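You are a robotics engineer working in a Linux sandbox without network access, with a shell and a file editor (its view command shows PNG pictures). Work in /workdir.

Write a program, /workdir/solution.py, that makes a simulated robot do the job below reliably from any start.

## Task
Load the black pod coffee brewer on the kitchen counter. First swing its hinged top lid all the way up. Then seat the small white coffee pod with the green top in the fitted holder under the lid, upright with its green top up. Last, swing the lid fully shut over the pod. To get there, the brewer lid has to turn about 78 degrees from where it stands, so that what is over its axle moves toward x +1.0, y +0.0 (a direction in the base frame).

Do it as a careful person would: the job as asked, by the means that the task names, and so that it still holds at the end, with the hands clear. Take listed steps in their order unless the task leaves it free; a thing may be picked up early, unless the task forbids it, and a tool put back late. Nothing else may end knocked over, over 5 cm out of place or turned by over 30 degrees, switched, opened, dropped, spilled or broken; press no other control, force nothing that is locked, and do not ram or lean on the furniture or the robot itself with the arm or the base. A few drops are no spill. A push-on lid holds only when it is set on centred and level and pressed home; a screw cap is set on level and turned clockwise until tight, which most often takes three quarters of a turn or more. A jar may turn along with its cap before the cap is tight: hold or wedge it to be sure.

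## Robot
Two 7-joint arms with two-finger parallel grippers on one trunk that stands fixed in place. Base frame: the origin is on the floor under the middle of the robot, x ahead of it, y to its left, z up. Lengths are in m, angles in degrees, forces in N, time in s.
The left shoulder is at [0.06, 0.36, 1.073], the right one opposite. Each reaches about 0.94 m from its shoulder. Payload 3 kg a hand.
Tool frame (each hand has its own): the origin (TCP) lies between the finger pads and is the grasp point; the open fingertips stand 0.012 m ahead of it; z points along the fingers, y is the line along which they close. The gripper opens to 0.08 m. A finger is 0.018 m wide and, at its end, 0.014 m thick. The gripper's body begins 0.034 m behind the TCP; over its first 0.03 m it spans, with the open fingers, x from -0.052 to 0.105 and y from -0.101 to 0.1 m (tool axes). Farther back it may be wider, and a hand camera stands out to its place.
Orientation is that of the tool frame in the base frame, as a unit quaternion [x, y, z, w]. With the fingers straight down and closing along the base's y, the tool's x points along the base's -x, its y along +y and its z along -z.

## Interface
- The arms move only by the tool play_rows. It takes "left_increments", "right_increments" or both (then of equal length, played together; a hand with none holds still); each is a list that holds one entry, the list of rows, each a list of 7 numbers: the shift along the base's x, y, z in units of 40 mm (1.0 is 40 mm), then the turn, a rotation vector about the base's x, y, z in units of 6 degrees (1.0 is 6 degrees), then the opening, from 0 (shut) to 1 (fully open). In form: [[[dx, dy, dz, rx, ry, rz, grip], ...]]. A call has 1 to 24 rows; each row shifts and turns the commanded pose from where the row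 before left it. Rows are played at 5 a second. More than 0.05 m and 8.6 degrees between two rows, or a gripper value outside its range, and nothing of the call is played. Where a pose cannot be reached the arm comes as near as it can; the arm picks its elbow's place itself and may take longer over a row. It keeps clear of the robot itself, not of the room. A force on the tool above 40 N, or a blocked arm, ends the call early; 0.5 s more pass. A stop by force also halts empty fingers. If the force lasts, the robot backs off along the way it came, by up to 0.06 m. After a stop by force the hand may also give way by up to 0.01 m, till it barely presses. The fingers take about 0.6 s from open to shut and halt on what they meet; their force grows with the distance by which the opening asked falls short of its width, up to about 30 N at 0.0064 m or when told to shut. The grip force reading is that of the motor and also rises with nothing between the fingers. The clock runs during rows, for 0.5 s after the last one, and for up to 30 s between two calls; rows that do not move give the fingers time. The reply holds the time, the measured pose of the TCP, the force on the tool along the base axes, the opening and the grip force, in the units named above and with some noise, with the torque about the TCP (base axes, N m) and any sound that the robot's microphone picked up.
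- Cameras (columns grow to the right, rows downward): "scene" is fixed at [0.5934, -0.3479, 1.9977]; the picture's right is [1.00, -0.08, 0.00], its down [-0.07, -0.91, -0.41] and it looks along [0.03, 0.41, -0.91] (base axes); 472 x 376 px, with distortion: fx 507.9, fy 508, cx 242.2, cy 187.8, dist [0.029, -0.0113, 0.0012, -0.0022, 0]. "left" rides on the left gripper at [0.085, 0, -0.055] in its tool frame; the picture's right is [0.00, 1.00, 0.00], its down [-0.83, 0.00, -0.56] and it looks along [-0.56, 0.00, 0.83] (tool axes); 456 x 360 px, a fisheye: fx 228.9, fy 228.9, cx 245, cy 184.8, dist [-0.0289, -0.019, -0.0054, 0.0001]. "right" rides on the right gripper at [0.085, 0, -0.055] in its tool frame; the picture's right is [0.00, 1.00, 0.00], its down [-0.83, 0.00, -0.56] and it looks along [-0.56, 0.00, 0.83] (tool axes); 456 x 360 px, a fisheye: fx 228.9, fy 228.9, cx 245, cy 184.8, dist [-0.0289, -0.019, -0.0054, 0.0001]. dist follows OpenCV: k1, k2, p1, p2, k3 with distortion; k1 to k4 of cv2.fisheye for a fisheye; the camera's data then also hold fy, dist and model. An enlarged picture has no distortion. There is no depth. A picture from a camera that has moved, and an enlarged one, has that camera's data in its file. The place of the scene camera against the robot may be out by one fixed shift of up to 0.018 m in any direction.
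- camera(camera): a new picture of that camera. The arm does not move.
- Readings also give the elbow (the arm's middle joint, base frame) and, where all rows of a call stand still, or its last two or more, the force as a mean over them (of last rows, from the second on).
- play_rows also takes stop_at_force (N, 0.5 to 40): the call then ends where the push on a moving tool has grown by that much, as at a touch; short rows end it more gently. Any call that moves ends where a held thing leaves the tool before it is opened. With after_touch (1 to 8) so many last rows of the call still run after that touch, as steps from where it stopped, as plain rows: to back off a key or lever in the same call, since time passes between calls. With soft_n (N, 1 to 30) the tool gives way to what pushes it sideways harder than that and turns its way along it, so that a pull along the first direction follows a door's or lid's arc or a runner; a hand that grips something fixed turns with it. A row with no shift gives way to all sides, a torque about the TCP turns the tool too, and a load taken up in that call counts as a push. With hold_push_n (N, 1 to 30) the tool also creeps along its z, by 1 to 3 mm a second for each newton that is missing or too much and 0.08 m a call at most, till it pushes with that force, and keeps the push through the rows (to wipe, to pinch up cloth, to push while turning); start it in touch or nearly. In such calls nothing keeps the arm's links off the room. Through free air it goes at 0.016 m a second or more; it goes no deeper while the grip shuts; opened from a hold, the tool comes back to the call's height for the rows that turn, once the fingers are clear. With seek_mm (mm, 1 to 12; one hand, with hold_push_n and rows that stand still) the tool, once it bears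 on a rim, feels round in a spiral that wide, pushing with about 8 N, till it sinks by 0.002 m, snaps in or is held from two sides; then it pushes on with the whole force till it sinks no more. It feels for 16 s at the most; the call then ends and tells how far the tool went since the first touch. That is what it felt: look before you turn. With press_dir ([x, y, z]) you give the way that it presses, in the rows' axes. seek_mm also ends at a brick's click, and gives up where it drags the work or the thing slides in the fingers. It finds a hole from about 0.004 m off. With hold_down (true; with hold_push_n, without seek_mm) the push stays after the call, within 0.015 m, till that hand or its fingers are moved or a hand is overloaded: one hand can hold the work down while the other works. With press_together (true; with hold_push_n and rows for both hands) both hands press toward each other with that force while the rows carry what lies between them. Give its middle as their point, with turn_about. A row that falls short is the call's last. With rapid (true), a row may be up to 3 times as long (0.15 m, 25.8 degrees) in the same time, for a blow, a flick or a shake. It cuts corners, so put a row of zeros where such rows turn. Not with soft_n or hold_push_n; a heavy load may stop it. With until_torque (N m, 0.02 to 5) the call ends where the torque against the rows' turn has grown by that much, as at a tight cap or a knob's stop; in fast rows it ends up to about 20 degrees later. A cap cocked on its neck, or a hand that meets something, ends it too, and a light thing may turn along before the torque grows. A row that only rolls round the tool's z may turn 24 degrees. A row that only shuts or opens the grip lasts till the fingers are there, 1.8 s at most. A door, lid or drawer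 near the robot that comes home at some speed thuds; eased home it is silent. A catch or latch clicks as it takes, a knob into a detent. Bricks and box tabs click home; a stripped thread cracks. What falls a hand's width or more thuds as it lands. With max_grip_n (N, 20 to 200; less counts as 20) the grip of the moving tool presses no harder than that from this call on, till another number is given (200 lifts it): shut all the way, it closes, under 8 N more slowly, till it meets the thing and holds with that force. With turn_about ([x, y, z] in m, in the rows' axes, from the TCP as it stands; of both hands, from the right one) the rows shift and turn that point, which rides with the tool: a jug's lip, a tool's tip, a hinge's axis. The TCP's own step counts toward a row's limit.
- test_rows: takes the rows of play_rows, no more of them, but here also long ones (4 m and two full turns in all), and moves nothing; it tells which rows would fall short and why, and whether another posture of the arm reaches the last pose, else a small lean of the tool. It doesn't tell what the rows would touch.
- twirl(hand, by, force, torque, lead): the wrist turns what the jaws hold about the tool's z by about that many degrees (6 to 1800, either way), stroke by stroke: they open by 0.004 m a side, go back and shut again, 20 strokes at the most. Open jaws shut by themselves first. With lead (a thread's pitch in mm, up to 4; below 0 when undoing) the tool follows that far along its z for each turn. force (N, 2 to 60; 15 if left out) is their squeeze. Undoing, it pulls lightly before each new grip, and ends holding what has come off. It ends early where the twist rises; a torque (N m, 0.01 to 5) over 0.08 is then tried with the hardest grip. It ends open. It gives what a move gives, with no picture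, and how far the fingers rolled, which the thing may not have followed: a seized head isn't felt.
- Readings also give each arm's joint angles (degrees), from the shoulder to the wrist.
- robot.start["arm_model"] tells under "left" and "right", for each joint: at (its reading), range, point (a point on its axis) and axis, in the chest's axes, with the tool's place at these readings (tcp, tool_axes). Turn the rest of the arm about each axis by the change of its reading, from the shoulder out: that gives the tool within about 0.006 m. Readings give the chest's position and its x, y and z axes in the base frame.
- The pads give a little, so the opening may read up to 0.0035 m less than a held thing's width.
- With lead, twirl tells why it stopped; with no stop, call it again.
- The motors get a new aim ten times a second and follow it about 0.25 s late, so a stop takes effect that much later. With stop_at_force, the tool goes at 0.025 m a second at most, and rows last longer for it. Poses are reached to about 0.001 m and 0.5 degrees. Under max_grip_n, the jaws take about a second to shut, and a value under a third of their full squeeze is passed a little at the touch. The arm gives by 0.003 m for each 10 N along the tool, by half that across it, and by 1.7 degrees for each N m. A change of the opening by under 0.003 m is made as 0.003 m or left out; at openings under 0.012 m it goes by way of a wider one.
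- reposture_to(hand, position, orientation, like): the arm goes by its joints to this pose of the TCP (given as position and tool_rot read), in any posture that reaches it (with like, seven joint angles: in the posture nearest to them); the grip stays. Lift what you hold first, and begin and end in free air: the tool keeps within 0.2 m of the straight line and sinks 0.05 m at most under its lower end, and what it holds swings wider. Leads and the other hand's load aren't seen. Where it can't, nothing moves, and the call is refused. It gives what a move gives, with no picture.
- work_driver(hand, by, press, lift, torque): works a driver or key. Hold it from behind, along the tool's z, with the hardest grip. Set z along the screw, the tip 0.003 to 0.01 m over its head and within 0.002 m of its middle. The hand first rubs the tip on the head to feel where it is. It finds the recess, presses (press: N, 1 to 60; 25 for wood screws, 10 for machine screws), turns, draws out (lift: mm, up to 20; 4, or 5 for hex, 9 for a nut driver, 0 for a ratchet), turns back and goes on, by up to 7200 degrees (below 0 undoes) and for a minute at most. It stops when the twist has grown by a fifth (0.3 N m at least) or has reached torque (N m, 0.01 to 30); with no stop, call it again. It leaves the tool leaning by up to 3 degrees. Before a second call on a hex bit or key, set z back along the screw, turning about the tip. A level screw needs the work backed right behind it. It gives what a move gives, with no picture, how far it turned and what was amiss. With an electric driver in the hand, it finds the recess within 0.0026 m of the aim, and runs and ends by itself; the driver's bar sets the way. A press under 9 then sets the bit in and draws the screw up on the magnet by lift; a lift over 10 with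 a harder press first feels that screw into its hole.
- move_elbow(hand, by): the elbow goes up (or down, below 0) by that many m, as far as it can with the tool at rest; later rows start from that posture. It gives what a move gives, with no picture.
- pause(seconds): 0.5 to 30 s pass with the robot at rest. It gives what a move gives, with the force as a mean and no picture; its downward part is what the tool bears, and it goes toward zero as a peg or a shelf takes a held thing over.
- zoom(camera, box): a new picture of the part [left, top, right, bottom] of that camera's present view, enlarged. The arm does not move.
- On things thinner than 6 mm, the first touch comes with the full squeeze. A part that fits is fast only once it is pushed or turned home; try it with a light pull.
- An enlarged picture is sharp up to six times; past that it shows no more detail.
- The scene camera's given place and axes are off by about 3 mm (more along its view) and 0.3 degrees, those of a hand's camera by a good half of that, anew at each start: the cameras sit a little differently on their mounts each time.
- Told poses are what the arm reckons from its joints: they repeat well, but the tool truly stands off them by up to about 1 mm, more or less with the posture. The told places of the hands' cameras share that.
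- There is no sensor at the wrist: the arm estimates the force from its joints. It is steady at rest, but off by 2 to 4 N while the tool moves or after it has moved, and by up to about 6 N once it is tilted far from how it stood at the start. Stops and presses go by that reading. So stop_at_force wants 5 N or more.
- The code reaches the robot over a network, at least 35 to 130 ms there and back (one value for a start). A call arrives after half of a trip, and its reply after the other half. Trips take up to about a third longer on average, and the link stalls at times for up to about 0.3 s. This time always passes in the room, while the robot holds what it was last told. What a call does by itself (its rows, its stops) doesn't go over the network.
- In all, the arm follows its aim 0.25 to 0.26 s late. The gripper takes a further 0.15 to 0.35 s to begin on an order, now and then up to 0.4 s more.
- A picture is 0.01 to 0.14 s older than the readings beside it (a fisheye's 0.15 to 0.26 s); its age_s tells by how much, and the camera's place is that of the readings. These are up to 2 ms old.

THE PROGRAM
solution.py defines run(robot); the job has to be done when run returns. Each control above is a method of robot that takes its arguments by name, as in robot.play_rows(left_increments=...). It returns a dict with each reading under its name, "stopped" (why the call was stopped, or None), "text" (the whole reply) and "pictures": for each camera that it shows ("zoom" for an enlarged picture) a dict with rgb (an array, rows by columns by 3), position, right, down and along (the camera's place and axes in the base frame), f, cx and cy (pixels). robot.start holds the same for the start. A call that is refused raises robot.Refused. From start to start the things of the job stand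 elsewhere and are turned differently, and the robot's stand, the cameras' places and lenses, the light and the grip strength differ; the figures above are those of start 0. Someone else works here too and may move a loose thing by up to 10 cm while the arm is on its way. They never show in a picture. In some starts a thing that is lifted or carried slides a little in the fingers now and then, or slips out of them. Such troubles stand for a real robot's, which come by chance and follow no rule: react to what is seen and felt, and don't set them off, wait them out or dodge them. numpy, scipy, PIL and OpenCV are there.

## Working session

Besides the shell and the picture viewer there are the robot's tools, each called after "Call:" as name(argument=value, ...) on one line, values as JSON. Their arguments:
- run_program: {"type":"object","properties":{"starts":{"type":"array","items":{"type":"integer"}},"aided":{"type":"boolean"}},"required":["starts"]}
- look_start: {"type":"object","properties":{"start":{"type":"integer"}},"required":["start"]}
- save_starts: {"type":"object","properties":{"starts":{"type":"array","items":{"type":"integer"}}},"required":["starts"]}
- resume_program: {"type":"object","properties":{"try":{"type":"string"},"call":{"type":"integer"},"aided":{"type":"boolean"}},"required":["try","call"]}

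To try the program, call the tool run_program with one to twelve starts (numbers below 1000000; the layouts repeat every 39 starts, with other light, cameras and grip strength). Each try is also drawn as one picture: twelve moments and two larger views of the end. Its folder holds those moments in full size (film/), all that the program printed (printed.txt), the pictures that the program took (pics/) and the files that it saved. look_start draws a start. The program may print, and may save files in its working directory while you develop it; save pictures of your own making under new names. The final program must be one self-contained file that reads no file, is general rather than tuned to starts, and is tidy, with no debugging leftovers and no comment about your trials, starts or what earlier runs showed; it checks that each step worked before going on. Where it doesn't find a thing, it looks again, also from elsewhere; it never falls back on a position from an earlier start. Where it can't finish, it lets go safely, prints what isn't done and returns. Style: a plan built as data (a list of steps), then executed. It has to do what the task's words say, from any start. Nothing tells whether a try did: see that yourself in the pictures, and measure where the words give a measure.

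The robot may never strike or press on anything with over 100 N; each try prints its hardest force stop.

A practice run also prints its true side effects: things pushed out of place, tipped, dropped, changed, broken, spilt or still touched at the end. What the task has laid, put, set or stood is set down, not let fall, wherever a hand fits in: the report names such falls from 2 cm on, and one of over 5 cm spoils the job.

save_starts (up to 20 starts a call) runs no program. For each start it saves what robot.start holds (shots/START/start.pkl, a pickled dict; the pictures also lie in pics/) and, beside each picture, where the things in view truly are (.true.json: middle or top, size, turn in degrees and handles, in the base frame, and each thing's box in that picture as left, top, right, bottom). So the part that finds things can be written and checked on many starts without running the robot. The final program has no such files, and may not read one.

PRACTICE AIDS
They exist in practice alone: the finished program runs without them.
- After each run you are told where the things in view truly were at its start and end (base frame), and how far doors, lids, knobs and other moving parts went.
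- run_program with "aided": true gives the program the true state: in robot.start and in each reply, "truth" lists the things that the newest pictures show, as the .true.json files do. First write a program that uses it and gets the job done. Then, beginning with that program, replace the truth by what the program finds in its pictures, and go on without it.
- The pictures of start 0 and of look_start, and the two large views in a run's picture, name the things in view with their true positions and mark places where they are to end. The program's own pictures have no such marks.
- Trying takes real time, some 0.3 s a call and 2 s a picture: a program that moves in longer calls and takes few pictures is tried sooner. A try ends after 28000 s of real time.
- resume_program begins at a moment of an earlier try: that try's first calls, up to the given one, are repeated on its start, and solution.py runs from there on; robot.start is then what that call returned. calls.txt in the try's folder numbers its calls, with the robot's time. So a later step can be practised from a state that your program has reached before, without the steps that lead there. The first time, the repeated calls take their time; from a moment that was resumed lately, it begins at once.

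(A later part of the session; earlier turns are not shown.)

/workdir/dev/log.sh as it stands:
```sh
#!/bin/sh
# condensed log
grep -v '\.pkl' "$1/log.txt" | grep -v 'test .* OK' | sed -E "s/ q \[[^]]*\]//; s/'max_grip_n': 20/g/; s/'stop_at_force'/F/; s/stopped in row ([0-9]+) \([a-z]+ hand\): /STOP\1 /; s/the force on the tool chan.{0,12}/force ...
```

```bash
cd /workdir && sh dev/log.sh runs/019_start23 | tail -120 | cut -c1-220
```

```text
17 t 22.9 r 3 {g} [0.6872 -0.1207 1.1839] F [-0.1 2.2 -6.4] op 0.034  lid (-0.0 [0.845 -0.12 1.172]) pod ([0.674 0.157 0.932] 0 -65.0)
18 t 24.1 r 2 {F: 10} [0.702 -0.121 1.1819] F [-0.9 3.2 -4.7] op 0.034  lid (-0.0 [0.845 -0.12 1.172]) pod ([0.674 0.157 0.932] 0 -65.0)
19 t 27.5 r 15 {F: 6} [0.7023 -0.1212 1.161] F [-0.6 3.9 -2.3] op 0.0342 STOP14 force0.0 [0.845 -0.12 1.172]) pod ([0.674 0.157 0.932] 0 -65.0)
20 t 28.5 r 2 {} [0.7017 -0.1209 1.1728] F [-0.9 4.2 -6.8] op 0.034  lid (-0.0 [0.845 -0.12 1.172]) pod ([0.674 0.157 0.932] 0 -65.0)
21 t 30.9 r 3 {g} [0.7019 -0.1207 1.1735] F [-0.6 3.7 -6.6] op 0.0096  lid (-0.0 [0.845 -0.12 1.172]) pod ([0.674 0.157 0.932] 0 -65.0)
22 t 32.2 r 3 {g} [0.7019 -0.1207 1.1734] F [-0.7 3.6 -7.2] op 0.0136  lid (-0.0 [0.845 -0.12 1.172]) pod ([0.674 0.157 0.932] 0 -65.0)
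23 t 36.8 r 20 {} [0.7975 -0.1238 1.3054] F [-1.1 1.4 -4.6] op 0.014  lid (69.9 [0.845 -0.12 1.172]) pod ([0.674 0.157 0.932] 0 -65.0)
24 t 40.1 r 18 {F: 6} [0.8208 -0.1231 1.3117] F [-0.4 2.5 -4.7] op 0.014 STOP14 force0.0 [0.845 -0.12 1.172]) pod ([0.674 0.157 0.932] 0 -65.0)
25 t 41.1 r 2 {} [0.8196 -0.1239 1.3116] F [-0.4 2.4 -4.1] op 0.0136  lid (80.0 [0.845 -0.12 1.172]) pod ([0.674 0.157 0.932] 0 -65.0)
26 t 43.0 r 6 {} [0.7724 -0.1225 1.3406] F [-0.3 1.0 -3.8] op 0.0136  lid (79.8 [0.845 -0.12 1.172]) pod ([0.674 0.157 0.932] 0 -65.0)
# face_handle: 80.0 lid (79.8 [0.845 -0.12 1.172]) pod ([0.674 0.157 0.932] 0 -65.0) lamp [ 0.7302 -0.1216  1.1197] head -1.3
29 t 47.7 r 17 {} [0.3803 -0.1986 1.3297] F [-0.2 0.2 0.0] op 0.0236  lid (79.8 [0.845 -0.12 1.172]) pod ([0.674 0.157 0.932] 0 -65.0)
# examine: l 0.94 pitch 0 h 115 at [0.676 0.158 0.932] err [ 2.4  0.6 -0.3] tilt 0 yaw -65.0
# plan_transfer: 11.4 r spot pick t40 h25 tw-25 place t50 h45 tw-225 pitch90
36 t 57.9 r 17 {} [0.668 0.1523 1.0164] F [-0.9 2.8 -0.6] op 0.0796  lid (79.8 [0.845 -0.12 1.172]) pod ([0.674 0.157 0.932] 0 -65.0)
# examine: r 0.87 pitch 0 h 113 at [0.68  0.159 0.932] err [ 6.5  2.1 -0.3] tilt 0 yaw -65.0
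38 t 60.6 r 2 {} [0.6699 0.1555 1.0167] F [-0.5 1.1 -0.2] op 0.0796  lid (79.8 [0.845 -0.12 1.172]) pod ([0.674 0.157 0.932] 0 -65.0)
39 t 63.6 r 7 {F: 8} [0.6714 0.1545 0.9555] F [-0.2 -0.4 -0.3] op 0.0796  lid (79.8 [0.845 -0.12 1.172]) pod ([0.674 0.157 0.932] 0 -65.0)
40 t 66.8 r 3 {g} [0.6713 0.1547 0.9558] F [-0.5 -0.6 -0.4] op 0.0296  lid (79.8 [0.845 -0.12 1.172]) pod ([0.674 0.157 0.932] 0 -65.0)
41 t 68.0 r 3 {g} [0.6713 0.1547 0.9558] F [-0.6 -0.6 -0.4] op 0.0296  lid (79.8 [0.845 -0.12 1.172]) pod ([0.674 0.157 0.932] 0 -65.0)
42 t 69.5 r 4 {} [0.6715 0.1548 0.9868] F [-0.4 0.8 -1.0] op 0.0296  lid (79.8 [0.845 -0.12 1.172]) pod ([0.674 0.157 0.963] 0 -65.0)
44 t 75.3 r 24 {} [0.6948 0.1019 0.9679] F [-0.7 1.1 1.1] op 0.0296  lid (79.8 [0.845 -0.12 1.172]) pod ([0.715 0.114 0.962] 85 114.0)
45 t 76.9 r 5 {} [0.6953 0.1016 0.9646] F [-1.6 0.9 -0.4] op 0.0296  lid (79.8 [0.845 -0.12 1.172]) pod ([0.712 0.119 0.96] 90 135.0)
46 t 78.2 r 3 {g} [0.6954 0.1018 0.9648] F [-1.5 0.9 -0.4] op 0.0296  lid (79.8 [0.845 -0.12 1.172]) pod ([0.712 0.119 0.961] 90 135.0)
47 t 83.2 r 20 {F: 6} [0.6946 0.1021 0.9291] F [-0.6 1.1 1.2] op 0.0296 STOP20 force9.8 [0.845 -0.12 1.172]) pod ([0.711 0.119 0.925] 90 135.0)
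48 t 84.2 r 2 {} [0.695 0.1019 0.9298] F [-0.8 1.5 -0.1] op 0.0296  lid (79.8 [0.845 -0.12 1.172]) pod ([0.711 0.119 0.926] 90 135.0)
49 t 86.0 r 3 {g} [0.6951 0.1019 0.9298] F [-0.6 2.2 1.1] op 0.0324  lid (79.8 [0.845 -0.12 1.172]) pod ([0.711 0.118 0.925] 90 134.0)
50 t 87.6 r 3 {g} [0.6951 0.1019 0.9298] F [-0.6 2.1 1.0] op 0.0516  lid (79.8 [0.845 -0.12 1.172]) pod ([0.711 0.118 0.925] 90 134.0)
51 t 89.4 r 6 {} [0.6964 0.1013 0.9948] F [-1.0 3.0 -1.9] op 0.0516  lid (79.8 [0.845 -0.12 1.172]) pod ([0.711 0.118 0.925] 90 134.0)
53 t 95.4 r 24 {} [0.4658 -0.1181 1.2396] F [-0.4 0.9 -0.7] op 0.0516  lid (79.8 [0.845 -0.12 1.172]) pod ([0.711 0.118 0.925] 90 134.0)
54 t 98.0 r 10 {} [0.3791 -0.1995 1.3318] F [1.0 1.0 0.7] op 0.0516  lid (79.8 [0.845 -0.12 1.172]) pod ([0.711 0.118 0.925] 90 134.0)
55 t 103.5 r 0 {'hand': 'right'} [0.3796 -0.2001 1.33] F [0.8 1.8 0.0] op 0.0516  lid (79.8 [0.845 -0.12 1.172]) pod ([0.711 0.118 0.925] 90 134.0)
# examine: l 0.70 pitch 90 h 162 at [0.798 0.675 0.925] err [ 8.710e+01  5.567e+02 -3.000e-01] tilt 90 yaw 134.0
# examine: l 0.93 pitch 90 h 44 at [0.712 0.118 0.925] err [ 1.3  0.4 -0.3] tilt 90 yaw 134.0
61 t 111.4 r 12 {} [0.7364 -0.1218 1.2794] F [-0.5 -0.1 -0.9] op 0.0516  lid (79.8 [0.845 -0.12 1.172]) pod ([0.711 0.118 0.925] 90 134.0)
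# follow_brewer: [ 0.8461 -0.1242  0.9097]
65 t 115.2 r 12 {} [0.3798 -0.2001 1.3299] F [-0.7 0.5 0.3] op 0.0516  lid (79.8 [0.845 -0.12 1.172]) pod ([0.711 0.118 0.925] 90 134.0)
# examine: l 0.43 pitch 90 h 82 at [0.578 0.278 0.925] err [-133.1  160.2   -0.3] tilt 90 yaw 134.0
# examine: l 0.72 pitch 90 h 162 at [0.798 0.674 0.925] err [ 8.720e+01  5.565e+02 -3.000e-01] tilt 90 yaw 134.0
# examine: l 0.92 pitch 90 h 45 at [0.712 0.118 0.925] err [ 1.3  0.4 -0.3] tilt 90 yaw 134.0
# examine: r 0.92 pitch 90 h 43 at [0.723 0.122 0.925] err [11.6  4.3 -0.3] tilt 90 yaw 134.0
# examine: r 0.92 pitch 90 h 43 at [0.722 0.122 0.925] err [11.3  3.8 -0.3] tilt 90 yaw 134.0
# examine: scene 0.97 pitch 90 h 44 at [0.704 0.127 0.925] err [-6.6  9.2 -0.3] tilt 90 yaw 134.0
76 t 126.5 r 12 {} [0.7363 -0.1214 1.2796] F [-0.7 1.1 -0.9] op 0.0516  lid (79.8 [0.845 -0.12 1.172]) pod ([0.711 0.118 0.925] 90 134.0)
# follow_brewer: [ 0.8461 -0.1242  0.9097]
80 t 130.2 r 12 {} [0.3798 -0.2007 1.3298] F [0.8 0.3 -0.3] op 0.0516  lid (79.8 [0.845 -0.12 1.172]) pod ([0.711 0.118 0.925] 90 134.0)
# examine: l 0.41 pitch 90 h 83 at [0.578 0.279 0.925] err [-133.   160.5   -0.3] tilt 90 yaw 134.0
# examine: l 0.71 pitch 90 h 162 at [0.798 0.674 0.925] err [ 8.650e+01  5.561e+02 -3.000e-01] tilt 90 yaw 134.0
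# examine: l 0.93 pitch 90 h 44 at [0.712 0.118 0.925] err [ 1.4  0.4 -0.3] tilt 90 yaw 134.0
# examine: l 0.76 pitch 90 h 299 at [1.033 0.726 0.925] err [ 3.224e+02  6.079e+02 -3.000e-01] tilt 90 yaw 134.0
# examine: r 0.92 pitch 90 h 43 at [0.722 0.122 0.925] err [11.   4.1 -0.3] tilt 90 yaw 134.0
# examine: r 0.92 pitch 90 h 43 at [0.722 0.122 0.925] err [11.3  4.3 -0.3] tilt 90 yaw 134.0
# examine: r 0.76 pitch 90 h 101 at [ 1.054 -0.306  0.925] err [ 3.432e+02 -4.236e+02 -3.000e-01] tilt 90 yaw 134.0
# examine: scene 0.97 pitch 90 h 44 at [0.704 0.127 0.925] err [-6.5  9.1 -0.3] tilt 90 yaw 134.0
93 t 142.7 r 12 {} [0.736 -0.1207 1.279] F [-1.1 0.6 -0.8] op 0.0516  lid (79.8 [0.845 -0.12 1.172]) pod ([0.711 0.118 0.925] 90 134.0)
# follow_brewer: [ 0.8461 -0.1242  0.9097]
97 t 146.4 r 12 {} [0.3793 -0.2003 1.3299] F [0.3 -0.1 -0.5] op 0.0516  lid (79.8 [0.845 -0.12 1.172]) pod ([0.711 0.118 0.925] 90 134.0)
# examine: l 0.70 pitch 90 h 166 at [0.798 0.674 0.925] err [ 8.660e+01  5.556e+02 -3.000e-01] tilt 90 yaw 134.0
# examine: l 0.93 pitch 90 h 44 at [0.712 0.118 0.925] err [ 1.4  0.5 -0.3] tilt 90 yaw 134.0
# examine: l 0.51 pitch 90 h 83 at [0.578 0.278 0.925] err [-133.1  160.4   -0.3] tilt 90 yaw 134.0
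# examine: l 0.75 pitch 90 h 219 at [1.012 0.716 0.925] err [ 3.012e+02  5.978e+02 -3.000e-01] tilt 90 yaw 134.0
# examine: r 0.92 pitch 90 h 43 at [0.723 0.123 0.925] err [11.9  4.5 -0.3] tilt 90 yaw 134.0
# examine: r 0.76 pitch 90 h 169 at [ 1.096 -0.257  0.925] err [ 3.846e+02 -3.745e+02 -3.000e-01] tilt 90 yaw 134.0
# examine: r 0.92 pitch 90 h 43 at [0.723 0.122 0.925] err [11.8  4.4 -0.3] tilt 90 yaw 134.0
# examine: r 0.78 pitch 180 h 0 at [1.061 0.737 0.932] err [349.5 619.2   6.7] tilt 90 yaw 134.0
# examine: scene 0.97 pitch 90 h 44 at [0.704 0.127 0.925] err [-6.6  9.1 -0.3] tilt 90 yaw 134.0
111 t 159.9 r 12 {} [0.7366 -0.122 1.2796] F [-1.2 0.6 0.0] op 0.0516  lid (79.8 [0.845 -0.12 1.172]) pod ([0.711 0.118 0.925] 90 134.0)
# follow_brewer: [ 0.8461 -0.1242  0.9097]
115 t 163.6 r 12 {} [0.3795 -0.2006 1.3303] F [0.8 1.2 -0.1] op 0.0516  lid (79.8 [0.845 -0.12 1.172]) pod ([0.711 0.118 0.925] 90 134.0)
# examine: l 0.36 pitch 90 h 82 at [0.579 0.278 0.925] err [-132.3  160.3   -0.3] tilt 90 yaw 134.0
# examine: l 0.70 pitch 90 h 307 at [0.812 0.693 0.925] err [ 1.013e+02  5.747e+02 -3.000e-01] tilt 90 yaw 134.0
# examine: l 0.93 pitch 90 h 44 at [0.712 0.118 0.925] err [ 1.4  0.4 -0.3] tilt 90 yaw 134.0
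# examine: r 0.92 pitch 90 h 43 at [0.722 0.122 0.925] err [11.   3.9 -0.3] tilt 90 yaw 134.0
# examine: r 0.76 pitch 90 h 103 at [ 1.053 -0.306  0.925] err [ 3.420e+02 -4.236e+02 -3.000e-01] tilt 90 yaw 134.0
# examine: r 0.92 pitch 90 h 43 at [0.722 0.122 0.925] err [10.9  3.9 -0.3] tilt 90 yaw 134.0
# examine: r 0.79 pitch 180 h 0 at [1.06  0.738 0.932] err [348.9 620.    6.7] tilt 90 yaw 134.0
# examine: scene 0.97 pitch 90 h 44 at [0.704 0.127 0.925] err [-6.6  9.1 -0.3] tilt 90 yaw 134.0
128 t 175.9 l 17 {} [0.671 0.7426 1.1845] F [-0.5 0.5 0.4] op 0.08  lid (79.8 [0.845 -0.12 1.172]) pod ([0.711 0.118 0.925] 90 134.0)
130 t 178.6 l 3 {g} [0.6711 0.7429 1.1844] F [-0.4 0.5 0.0] op 0.08  lid (79.8 [0.845 -0.12 1.172]) pod ([0.711 0.118 0.925] 90 134.0)
131 t 181.2 l 5 {F: 15} [0.6591 0.7474 1.2324] F [0.4 1.3 -0.3] op 0.08  lid (79.8 [0.845 -0.12 1.172]) pod ([0.711 0.118 0.925] 90 134.0)
133 t 185.8 l 17 {} [0.3812 0.2993 1.3302] F [-0.8 1.3 -0.6] op 0.08  lid (79.8 [0.845 -0.12 1.172]) pod ([0.711 0.118 0.925] 90 134.0)
135 t 189.3 r 12 {} [0.7366 -0.1207 1.2791] F [-0.6 -0.5 -0.7] op 0.0516  lid (79.8 [0.845 -0.12 1.172]) pod ([0.711 0.118 0.925] 90 134.0)
# follow_brewer: [ 0.8461 -0.1242  0.9097]
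139 t 193.0 r 12 {} [0.3796 -0.2 1.3305] F [0.5 0.9 -0.5] op 0.0516  lid (79.8 [0.845 -0.12 1.172]) pod ([0.711 0.118 0.925] 90 134.0)
# examine: l 0.58 pitch 90 h 82 at [0.578 0.278 0.925] err [-133.2  159.9   -0.3] tilt 90 yaw 134.0
# examine: l 0.71 pitch 90 h 162 at [0.798 0.675 0.925] err [ 8.660e+01  5.566e+02 -3.000e-01] tilt 90 yaw 134.0
# examine: l 0.93 pitch 90 h 44 at [0.712 0.118 0.925] err [ 1.4  0.1 -0.3] tilt 90 yaw 134.0
# examine: r 0.92 pitch 90 h 43 at [0.723 0.123 0.925] err [11.8  4.6 -0.3] tilt 90 yaw 134.0
# examine: r 0.77 pitch 90 h 103 at [ 1.055 -0.305  0.925] err [ 3.439e+02 -4.233e+02 -3.000e-01] tilt 90 yaw 134.0
# examine: r 0.92 pitch 90 h 43 at [0.723 0.123 0.925] err [12.1  4.9 -0.3] tilt 90 yaw 134.0
# examine: r 0.80 pitch 180 h 0 at [1.06  0.737 0.932] err [349.1 619.5   6.7] tilt 90 yaw 134.0
# examine: scene 0.97 pitch 90 h 44 at [0.704 0.127 0.925] err [-6.6  9.1 -0.3] tilt 90 yaw 134.0
152 t 205.9 r 12 {} [0.7363 -0.1219 1.2793] F [-0.9 -0.1 -1.8] op 0.0516  lid (79.8 [0.845 -0.12 1.172]) pod ([0.711 0.118 0.925] 90 134.0)
# follow_brewer: [ 0.8461 -0.1242  0.9097]
156 t 209.6 r 12 {} [0.38 -0.1999 1.3301] F [-1.4 0.6 -1.1] op 0.0516  lid (79.8 [0.845 -0.12 1.172]) pod ([0.711 0.118 0.925] 90 134.0)
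# examine: l 0.70 pitch 90 h 306 at [0.812 0.692 0.925] err [ 1.009e+02  5.739e+02 -3.000e-01] tilt 90 yaw 134.0
# examine: l 0.55 pitch 90 h 82 at [0.578 0.278 0.925] err [-132.8  160.1   -0.3] tilt 90 yaw 134.0
# examine: l 0.93 pitch 90 h 44 at [0.712 0.118 0.925] err [ 1.3  0.2 -0.3] tilt 90 yaw 134.0
# examine: r 0.92 pitch 90 h 43 at [0.722 0.122 0.925] err [10.9  4.  -0.3] tilt 90 yaw 134.0
# examine: r 0.92 pitch 90 h 43 at [0.722 0.122 0.925] err [11.   4.1 -0.3] tilt 90 yaw 134.0
# examine: r 0.75 pitch 90 h 171 at [ 1.093 -0.257  0.925] err [ 3.822e+02 -3.748e+02 -3.000e-01] tilt 90 yaw 134.0
# examine: r 0.76 pitch 90 h 102 at [ 1.053 -0.306  0.925] err [ 3.415e+02 -4.235e+02 -3.000e-01] tilt 90 yaw 134.0
# examine: r 0.79 pitch 180 h 0 at [1.058 0.735 0.932] err [346.8 617.    6.7] tilt 90 yaw 134.0
# examine: scene 0.97 pitch 90 h 44 at [0.704 0.127 0.925] err [-6.6  9.1 -0.3] tilt 90 yaw 134.0
170 t 222.5 r 12 {} [0.7367 -0.1222 1.279] F [-0.1 -0.3 -2.1] op 0.0516  lid (79.8 [0.845 -0.12 1.172]) pod ([0.711 0.118 0.925] 90 134.0)
# follow_brewer: [ 0.8461 -0.1242  0.9097]
174 t 226.2 r 12 {} [0.3797 -0.2 1.3305] F [0.2 0.5 0.3] op 0.0516  lid (79.8 [0.845 -0.12 1.172]) pod ([0.711 0.118 0.925] 90 134.0)
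# examine: l 0.69 pitch 90 h 167 at [0.797 0.674 0.925] err [ 8.630e+01  5.557e+02 -3.000e-01] tilt 90 yaw 134.0
# examine: l 0.84 pitch 90 h 81 at [0.579 0.209 0.925] err [-132.1   90.6   -0.3] tilt 90 yaw 134.0
# plan_transfer: 4.0 l spot pick t5 h-99 tw99 place t5 h30 tw-30 pitch90
182 t 234.9 l 17 {} [0.5794 0.2119 0.993] F [0.7 0.1 0.7] op 0.08  lid (79.8 [0.845 -0.12 1.172]) pod ([0.711 0.118 0.925] 90 134.0)
# examine: l 0.65 pitch 90 h 81 at [0.612 0.152 0.925] err [-98.9  33.9  -0.3] tilt 90 yaw 134.0
184 t 236.9 l 3 {g} [0.5795 0.2116 0.993] F [0.2 0.1 1.1] op 0.08  lid (79.8 [0.845 -0.12 1.172]) pod ([0.711 0.118 0.925] 90 134.0)
185 t 239.5 l 6 {F: 15} [0.5805 0.2161 1.0429] F [1.6 -0.8 0.1] op 0.08  lid (79.8 [0.845 -0.12 1.172]) pod ([0.711 0.118 0.925] 90 134.0)
187 t 244.0 l 17 {} [0.3797 0.2985 1.3294] F [-0.6 -1.0 -0.4] op 0.08  lid (79.8 [0.845 -0.12 1.172]) pod ([0.711 0.118 0.925] 90 134.0)
189 t 247.5 r 12 {} [0.7365 -0.1218 1.2793] F [-1.6 -0.2 -1.8] op 0.0516  lid (79.8 [0.845 -0.12 1.172]) pod ([0.711 0.118 0.925] 90 134.0)
# follow_brewer: [ 0.8461 -0.1242  0.9097]
192 t 249.4 r 3 {g} [0.7365 -0.1218 1.2792] F [-1.5 -0.2 -2.1] op 0.0636  lid (79.8 [0.845 -0.12 1.172]) pod ([0.711 0.118 0.925] 90 134.0)
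193 t 252.1 r 6 {F: 15} [0.7104 -0.1214 1.3217] F [-0.3 1.9 -2.9] op 0.0636  lid (79.8 [0.845 -0.12 1.172]) pod ([0.711 0.118 0.925] 90 134.0)
195 t 255.4 r 11 {} [0.3798 -0.2004 1.3297] F [0.3 -0.6 -0.1] op 0.0636  lid (79.8 [0.845 -0.12 1.172]) pod ([0.711 0.118 0.925] 90 134.0)
```

```bash
cd /workdir && cat src/30_room.py src/40_planner.py
```

```text
# ---------------------------------------------------------------- free space

def box_corners(xs, ys, zs):
    return [[*corner, 0.0] for corner in itertools.product(xs, ys, zs)]


# The hand as balls (x, y, z, radius) in the tool frame: body, camera, wrist, and then the open fingers.
HAND_BALLS = np.array(
    box_corners([-0.022, 0.022], np.linspace(-0.101, 0.101, 9), [-0.034])
    + box_corners([-0.03, 0.03], np.linspace(-0.101, 0.101, 7), [-0.065, -0.095])
    + box_corners([-0.052, 0.045, 0.065, 0.085, 0.105], [-0.02, 0.02], [-0.035, -0.075])
    + [[0, 0, -0.14, 0.05], [0, 0, -0.185, 0.052], [0, 0, -0.23, 0.056]])
WITH_FINGERS = np.vstack([HAND_BALLS, [
    [0, side * y, z, radius] for side in (-1, 1)
    for y, z, radius in ((0.047, 0.002, 0.009), (0.052, -0.015, 0.011), (0.058, -0.03, 0.012))]])
PARKED_HAND = np.array([[[-0.4, -0.13, -0.05], [0.06, 0.13, 0.6]]])
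WRIST_BEHIND_TCP = 0.207
WRIST_OFFSET = 0.088
ARM_LENGTH = 0.71
TWIST_LIMIT = 143


def retreats(pose):
    """Ways out from a pose, each none or one pose: back along the fingers, or level away from where they point."""
    away = [level_direction(heading_of(pose[3:5]) + swing) for swing in (150, 180, 210)]
    return [[], [backed(pose, 0.14)], *([shifted(pose, 0.15 * direction)] for direction in away)]


def candidate_paths(start, goal):
    """Paths to choose from: straight, with a retreat at either end, or round a corner."""
    for way_out, way_in in itertools.product(retreats(start), retreats(goal)):
        yield [*way_out, *way_in, goal]
    xs, ys, zs = np.array([start[:3], goal[:3]]).T
    for x, y in itertools.product([*xs, min(xs) - 0.06, min(xs) - 0.13], [*ys, ys[0] - 0.07, ys[0] + 0.07, ys.mean()]):
        for z in (zs.mean(), max(zs), max(zs) + 0.06):
            yield [np.array([x, y, z, *(start[3:] + goal[3:]) / 2]), goal]
        for attitude in (start[3:], goal[3:]):
            yield [np.array([x, y, start[2], *attitude]), np.array([x, y, *goal[2:]]), goal]


class Room:
    """The free space over the counter: the brewer is known, all else is carved out of pictures."""

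    CELL = 0.01
    LOW, HIGH = np.array([-0.45, -0.9, 0.0]), np.array([0.3, 0.9, 0.34])
    TOP_THICKNESS = 0.022
    OUTLINE_EXCESS = 0.008
    CUPBOARD_ROOM = np.array([[[0.05, -2.0, 0.32], [1.0, 2.0, 2.0]]])

    def __init__(self, brewer, views, pod=None):
        self.brewer = brewer
        axes = [np.arange(low, high, self.CELL) for low, high in zip(self.LOW, self.HIGH)]
        cells = np.stack(np.meshgrid(*axes, indexing="ij"), axis=-1)
        points = brewer.at(cells)
        free = np.any([view.sample(self.bare_counter(view), points) > 0.5 for view in views], axis=0)
        bare_rows = free[:, np.abs(axes[1]) < 0.45, 0].mean(axis=1) > 0.5
        self.edge = axes[0][np.flatnonzero(~bare_rows & (axes[0] < -0.14)).max(initial=0)] + self.TOP_THICKNESS
        taken = np.logical_and.accumulate(~free, axis=2)
        taken[axes[0] < self.edge + 0.02] = False
        taken[~taken[:, :, 3]] = False
        taken[brewer.distance(points[:, :, 1]) < 0.035] = False
        if pod:
            from_pod = np.linalg.norm((points[:, :, 0] - pod.centre)[..., :2], axis=-1)
            taken[(from_pod < 0.035) | (from_pod < 0.08) & ~taken[:, :, 7]] = False
        depths = np.where(taken, 0.5 - ndimage.distance_transform_edt(taken), ndimage.distance_transform_edt(~taken) - 0.5)
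        self.clutter = depths * self.CELL + self.OUTLINE_EXCESS

    def bare_counter(self, view):
        """The pixels that have about the counter's colour, and nearly that of the counter round them."""
        shade = np.log((cv2.GaussianBlur(view.rgb, (0, 0), 0.8) + 8) / (counter_colour(view, self.brewer) + 8))
        light, hue = shade.mean(axis=-1), np.ptp(shade, axis=-1)
        bare = likely = (light < 0.5) & (((light > -0.33) & (hue < 0.35)) | ((light > -0.7) & (hue < 0.14)))
        for _ in range(2):
            around = cv2.GaussianBlur(np.dstack([shade * bare[..., None], bare + 1e-3]), (0, 0), 10)
            unlike = shade - around[..., :3] / around[..., 3:]
            bare = likely & (np.abs(unlike.mean(axis=-1)) < 0.2) & (np.ptp(unlike, axis=-1) < 0.15)
        patches, _ = ndimage.label(ndimage.binary_opening(ndimage.median_filter(bare, 3), iterations=2))
        bare = (patches > 0) & (np.bincount(patches.ravel())[patches] > 300)
        return ndimage.binary_erosion(bare).astype(np.float32)

    def clutter_gap(self, points):
        cells = np.moveaxis((self.brewer.local(points) - self.LOW) / self.CELL, -1, 0)
        return ndimage.map_coordinates(self.clutter, cells, order=1, mode="nearest")

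    def gap(self, points):
        """How far the points are from everything but the counter's top."""
        cupboards = box_distance(self.brewer.local(points), self.CUPBOARD_ROOM)
        return np.min([self.clutter_gap(points), self.brewer.distance(points), cupboards], axis=0)

    def inside_edge(self, points):
        return self.brewer.local(points)[..., 0] - self.edge

    def clear_spots(self):
        """Roomy places on the counter near the brewer to stand the pod on."""
        grid = np.mgrid[0.07:0.13:2j, -0.42:0.42:15j, 0.02:0.02:1j].reshape(3, -1).T
        spots = self.brewer.at(grid + [self.edge, 0, 0])
        room = np.minimum(self.gap(spots), 0.11)
        return spots[room >= room.max() - 0.015]

    def strain(self, hand, poses, shape=WITH_FINGERS):
        """A price for each pose, which rises as the hand nears things or its reach; over 100 is impossible."""
        matrices = rotation_of(poses).as_matrix()
        fingers = matrices[:, :, 2]
        wrist = poses[:, :3] - WRIST_BEHIND_TCP * fingers
        inward = hand.shoulder - wrist
        along = np.sum(inward * fingers, axis=1)
        across = np.linalg.norm(inward - along[:, None] * fingers, axis=1)
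        reach = np.hypot(along, across - WRIST_OFFSET)
        forearm = wrist[:, None] + np.array([[0.09], [0.18]]) * unit(inward + 0.1 * UP)[:, None]
        balls = np.hstack([poses[:, None, :3] + shape[:, :3] @ matrices.transpose(0, 2, 1), forearm])
        radii = np.array([*shape[:, 3], 0.062, 0.062])
        from_other_hand = box_distance(balls - LOOKOUTS[-hand.side], PARKED_HAND)
        gap = (np.minimum(self.gap(balls), from_other_hand) - radii).min(axis=1)
        height = (balls[..., 2] - radii).min(axis=1) - self.brewer.counter_height
        twist = np.abs(poses[:, 5] - hand.easy_twist(poses))
        worries = [(0.04 - gap) / 0.03, (0.02 - gap) / 0.008, (0.012 - height) / 0.015,
                   (reach - 0.66) / 0.06, (twist - 110) / 20]
        price = np.sum(np.maximum(worries, 0) ** 2, axis=0)
        return price + 100 * ((gap < 0.002) | (height < 0.003) | (reach > ARM_LENGTH) | (twist > TWIST_LIMIT))

    def carrying_risk(self, centres):
        """A price for each place of a carried pod: it is best kept low, back from the edge and off the brewer."""
        fall, gap = centres[:, 2] - self.brewer.counter_height, self.brewer.distance(centres)
        worries = [np.minimum((fall - 0.065) / 0.04, 2), (fall + 0.075 - self.inside_edge(centres)) / 0.1,
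                   (0.055 - gap) / 0.01]
        return np.sum(np.maximum(worries, 0), axis=0) + 100 * (gap < 0.03)

    def routes(self, hand, start, goal, laden=False):
        """Ways from one pose to another, the safest first."""
        allowance = self.strain(hand, np.array([start]))[0] // 100 * 100
        priced = []
        for path in candidate_paths(start, goal):
            poses = subdivided([start, *path], 0.02, 10)
            strain = self.strain(hand, poses)
            strain[:4] = np.maximum(strain[:4] - allowance, 0)
            if laden:
                strain += self.carrying_risk(poses[:, :3] - 0.025 * UP)
            if strain.max() < 100:
                priced.append((np.sum(0.2 + strain), path))
        return [path for _, path in sorted(priced, key=lambda entry: entry[0])]


# ---------------------------------------------------------------- choosing how to move the pod

# How a hand holds the pod: the TCP lies so far back from and above the pod's middle. The pod's
# pitch, and its heading less the hand's, say how the pod then rests.
Hold = namedtuple("Hold", "tilt roll back above pitch swing")
Transfer = namedtuple("Transfer", "price hand pick place hold seats")

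HOVER, LIFT = 0.06 * UP, 0.03 * UP
FINGERS_ON_DECK = 0.015
EXTRA_MOVE_PRICE, REPEAT_PRICE = 2.5, 1.2


def holding_pose(hold, centre, heading):
    position = centre - hold.back * level_direction(heading) + hold.above * UP
    return make_pose(position, hold.tilt, heading, hold.roll)


def ways_to_take(pod):
    """Each pose for taking the pod, with the hold by which to put it down again and a price for a skew grip.

    A pod that is not upright may be tipped over its far side: the hand then rolls half a turn.
    """
    lying = pod.pitch == LYING
    skews, tilts = [0] if lying else range(-36, 37, 9), (5, 20, 30, 35, 40, 50, 60)
    for quarter, skew, tilt, roll in itertools.product(range(0, 360, 90), skews, tilts, (0, 180)):
        heading, price = pod.heading + quarter + skew, (skew / 24) ** 2
        hold = Hold(tilt, roll, 0.003, 0.008 if lying else 0.025, pod.pitch, -quarter if lying else 0)
        yield holding_pose(hold, pod.centre, heading), hold, price
        if 40 <= tilt <= 50 and (pod.pitch == INVERTED or lying and quarter == 0):
            back, above = (0.025, 0.010) if lying else (0.010, 0.025)
            tipped = Hold(90 - tilt, 180 - roll, above, back, pod.pitch - 90, 0 if lying else 180)
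            yield holding_pose(hold._replace(back=back, above=above), pod.centre, heading), tipped, price


def alike(transfer, other):
    return transfer.hand is other.hand and np.all(np.abs(transfer.pick - other.pick) < [0.012, 0.012, 0.03, 15, 15, 30])


def fit_for_holder(hold):
    return hold.pitch == UPRIGHT and hold.roll == 0 and hold.tilt >= 30


def over_holder(brewer, place):
    """Where the hand waits before it goes down into the holder: clear of the lid, the pod clear of the deck."""
    return shifted(place, 0.05 * UP - 0.02 * level_direction(brewer.heading))


class Planner:
    """Prices the ways to bring the pod to the holder, or to a place and attitude from which it can get there."""

    def __init__(self, room, hands):
        self.room, self.brewer, self.hands = room, room.brewer, hands
        self.spots = room.clear_spots()
        self.seatings, self.standings, self.price_onward = map(
            functools.cache, (self.seatings, self.standings, self.price_onward))

    def priced(self, hand, poses, lift=HOVER, shape=WITH_FINGERS):
        """The poses as the hand would take them up, with the price of coming straight down to each."""
        poses = hand.unwound(poses)
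        strain = np.max([self.room.strain(hand, shifted(poses, share * lift), shape) for share in (0, 0.5, 1)], axis=0)
        easy_lean = unit(poses[:, :2] - hand.shoulder[:2]) * np.linalg.norm(poses[:, 3:5], axis=1, keepdims=True)
        return poses, strain + np.sum((poses[:, 3:5] - easy_lean) ** 2, axis=1) / 45 ** 2

    def seatings(self, hand, hold):
        """The best (price, pose, True) for seating the pod with this hold."""
        if not fit_for_holder(hold):
            return []
        height = Brewer.DECK_HEIGHT + FINGERS_ON_DECK - hold.above
        centre = self.brewer.at([*Brewer.HOLDER[:2], height])
        swings = np.arange(-20, 21, 5)
        poses = [holding_pose(hold, centre, self.brewer.heading + swing) for swing in swings]
        poses, prices = self.priced(hand, poses, 0.035 * UP, HAND_BALLS)
        prices += (swings / 20) ** 2
        return [(prices.min(), poses[prices.argmin()], True)]

    def standings(self, hand, hold):
        """The best few (price, pose, False) for putting the pod on the counter, with the price of going on."""
        places = list(itertools.product(range(len(self.spots)), range(-105, 106, 15)))
        poses = [holding_pose(hold, self.pod_on_spot(spot, hold.pitch, 0).centre, heading) for spot, heading in places]
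        poses, prices = self.priced(hand, poses)
        for index in np.flatnonzero(prices < 100):
            spot, heading = places[index]
            period = 360 if hold.pitch == LYING else 90
            prices[index] += EXTRA_MOVE_PRICE + self.price_onward(spot, hold.pitch, (heading + hold.swing) % period)
        return [(prices[index], poses[index], False) for index in np.argsort(prices)[:2]]

    def pod_on_spot(self, spot, pitch, heading):
        return Pod.resting(self.spots[spot], self.brewer.counter_height, pitch, heading)

    def price_onward(self, spot, pitch, heading):
        pod = self.pod_on_spot(spot, pitch, heading)
        guess = EXTRA_MOVE_PRICE * (3 + pitch / 90 + (pitch == LYING) * abs(wrapped(heading)) / 180)
        return min([guess] + [transfer.price for transfer in self.transfers(pod, seat_only=True)])

    def transfers(self, pod, seat_only=False):
        """All possible next moves of the pod, the cheapest first."""
        ways = [way for way in ways_to_take(pod) if fit_for_holder(way[1]) or not seat_only]
        found = []
        for hand in self.hands if ways else []:
            picks, prices = self.priced(hand, [pose for pose, _, _ in ways])
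            for pick, pick_price, (_, hold, skew_price) in zip(picks, prices, ways):
                if pick_price < 100:
                    places = self.seatings(hand, hold) + ([] if seat_only else self.standings(hand, hold))
                    found += [Transfer(pick_price + skew_price + price, hand, pick, place, hold, seats)
                              for price, place, seats in places if price < 100]
        return sorted(found, key=lambda transfer: transfer.price)
```

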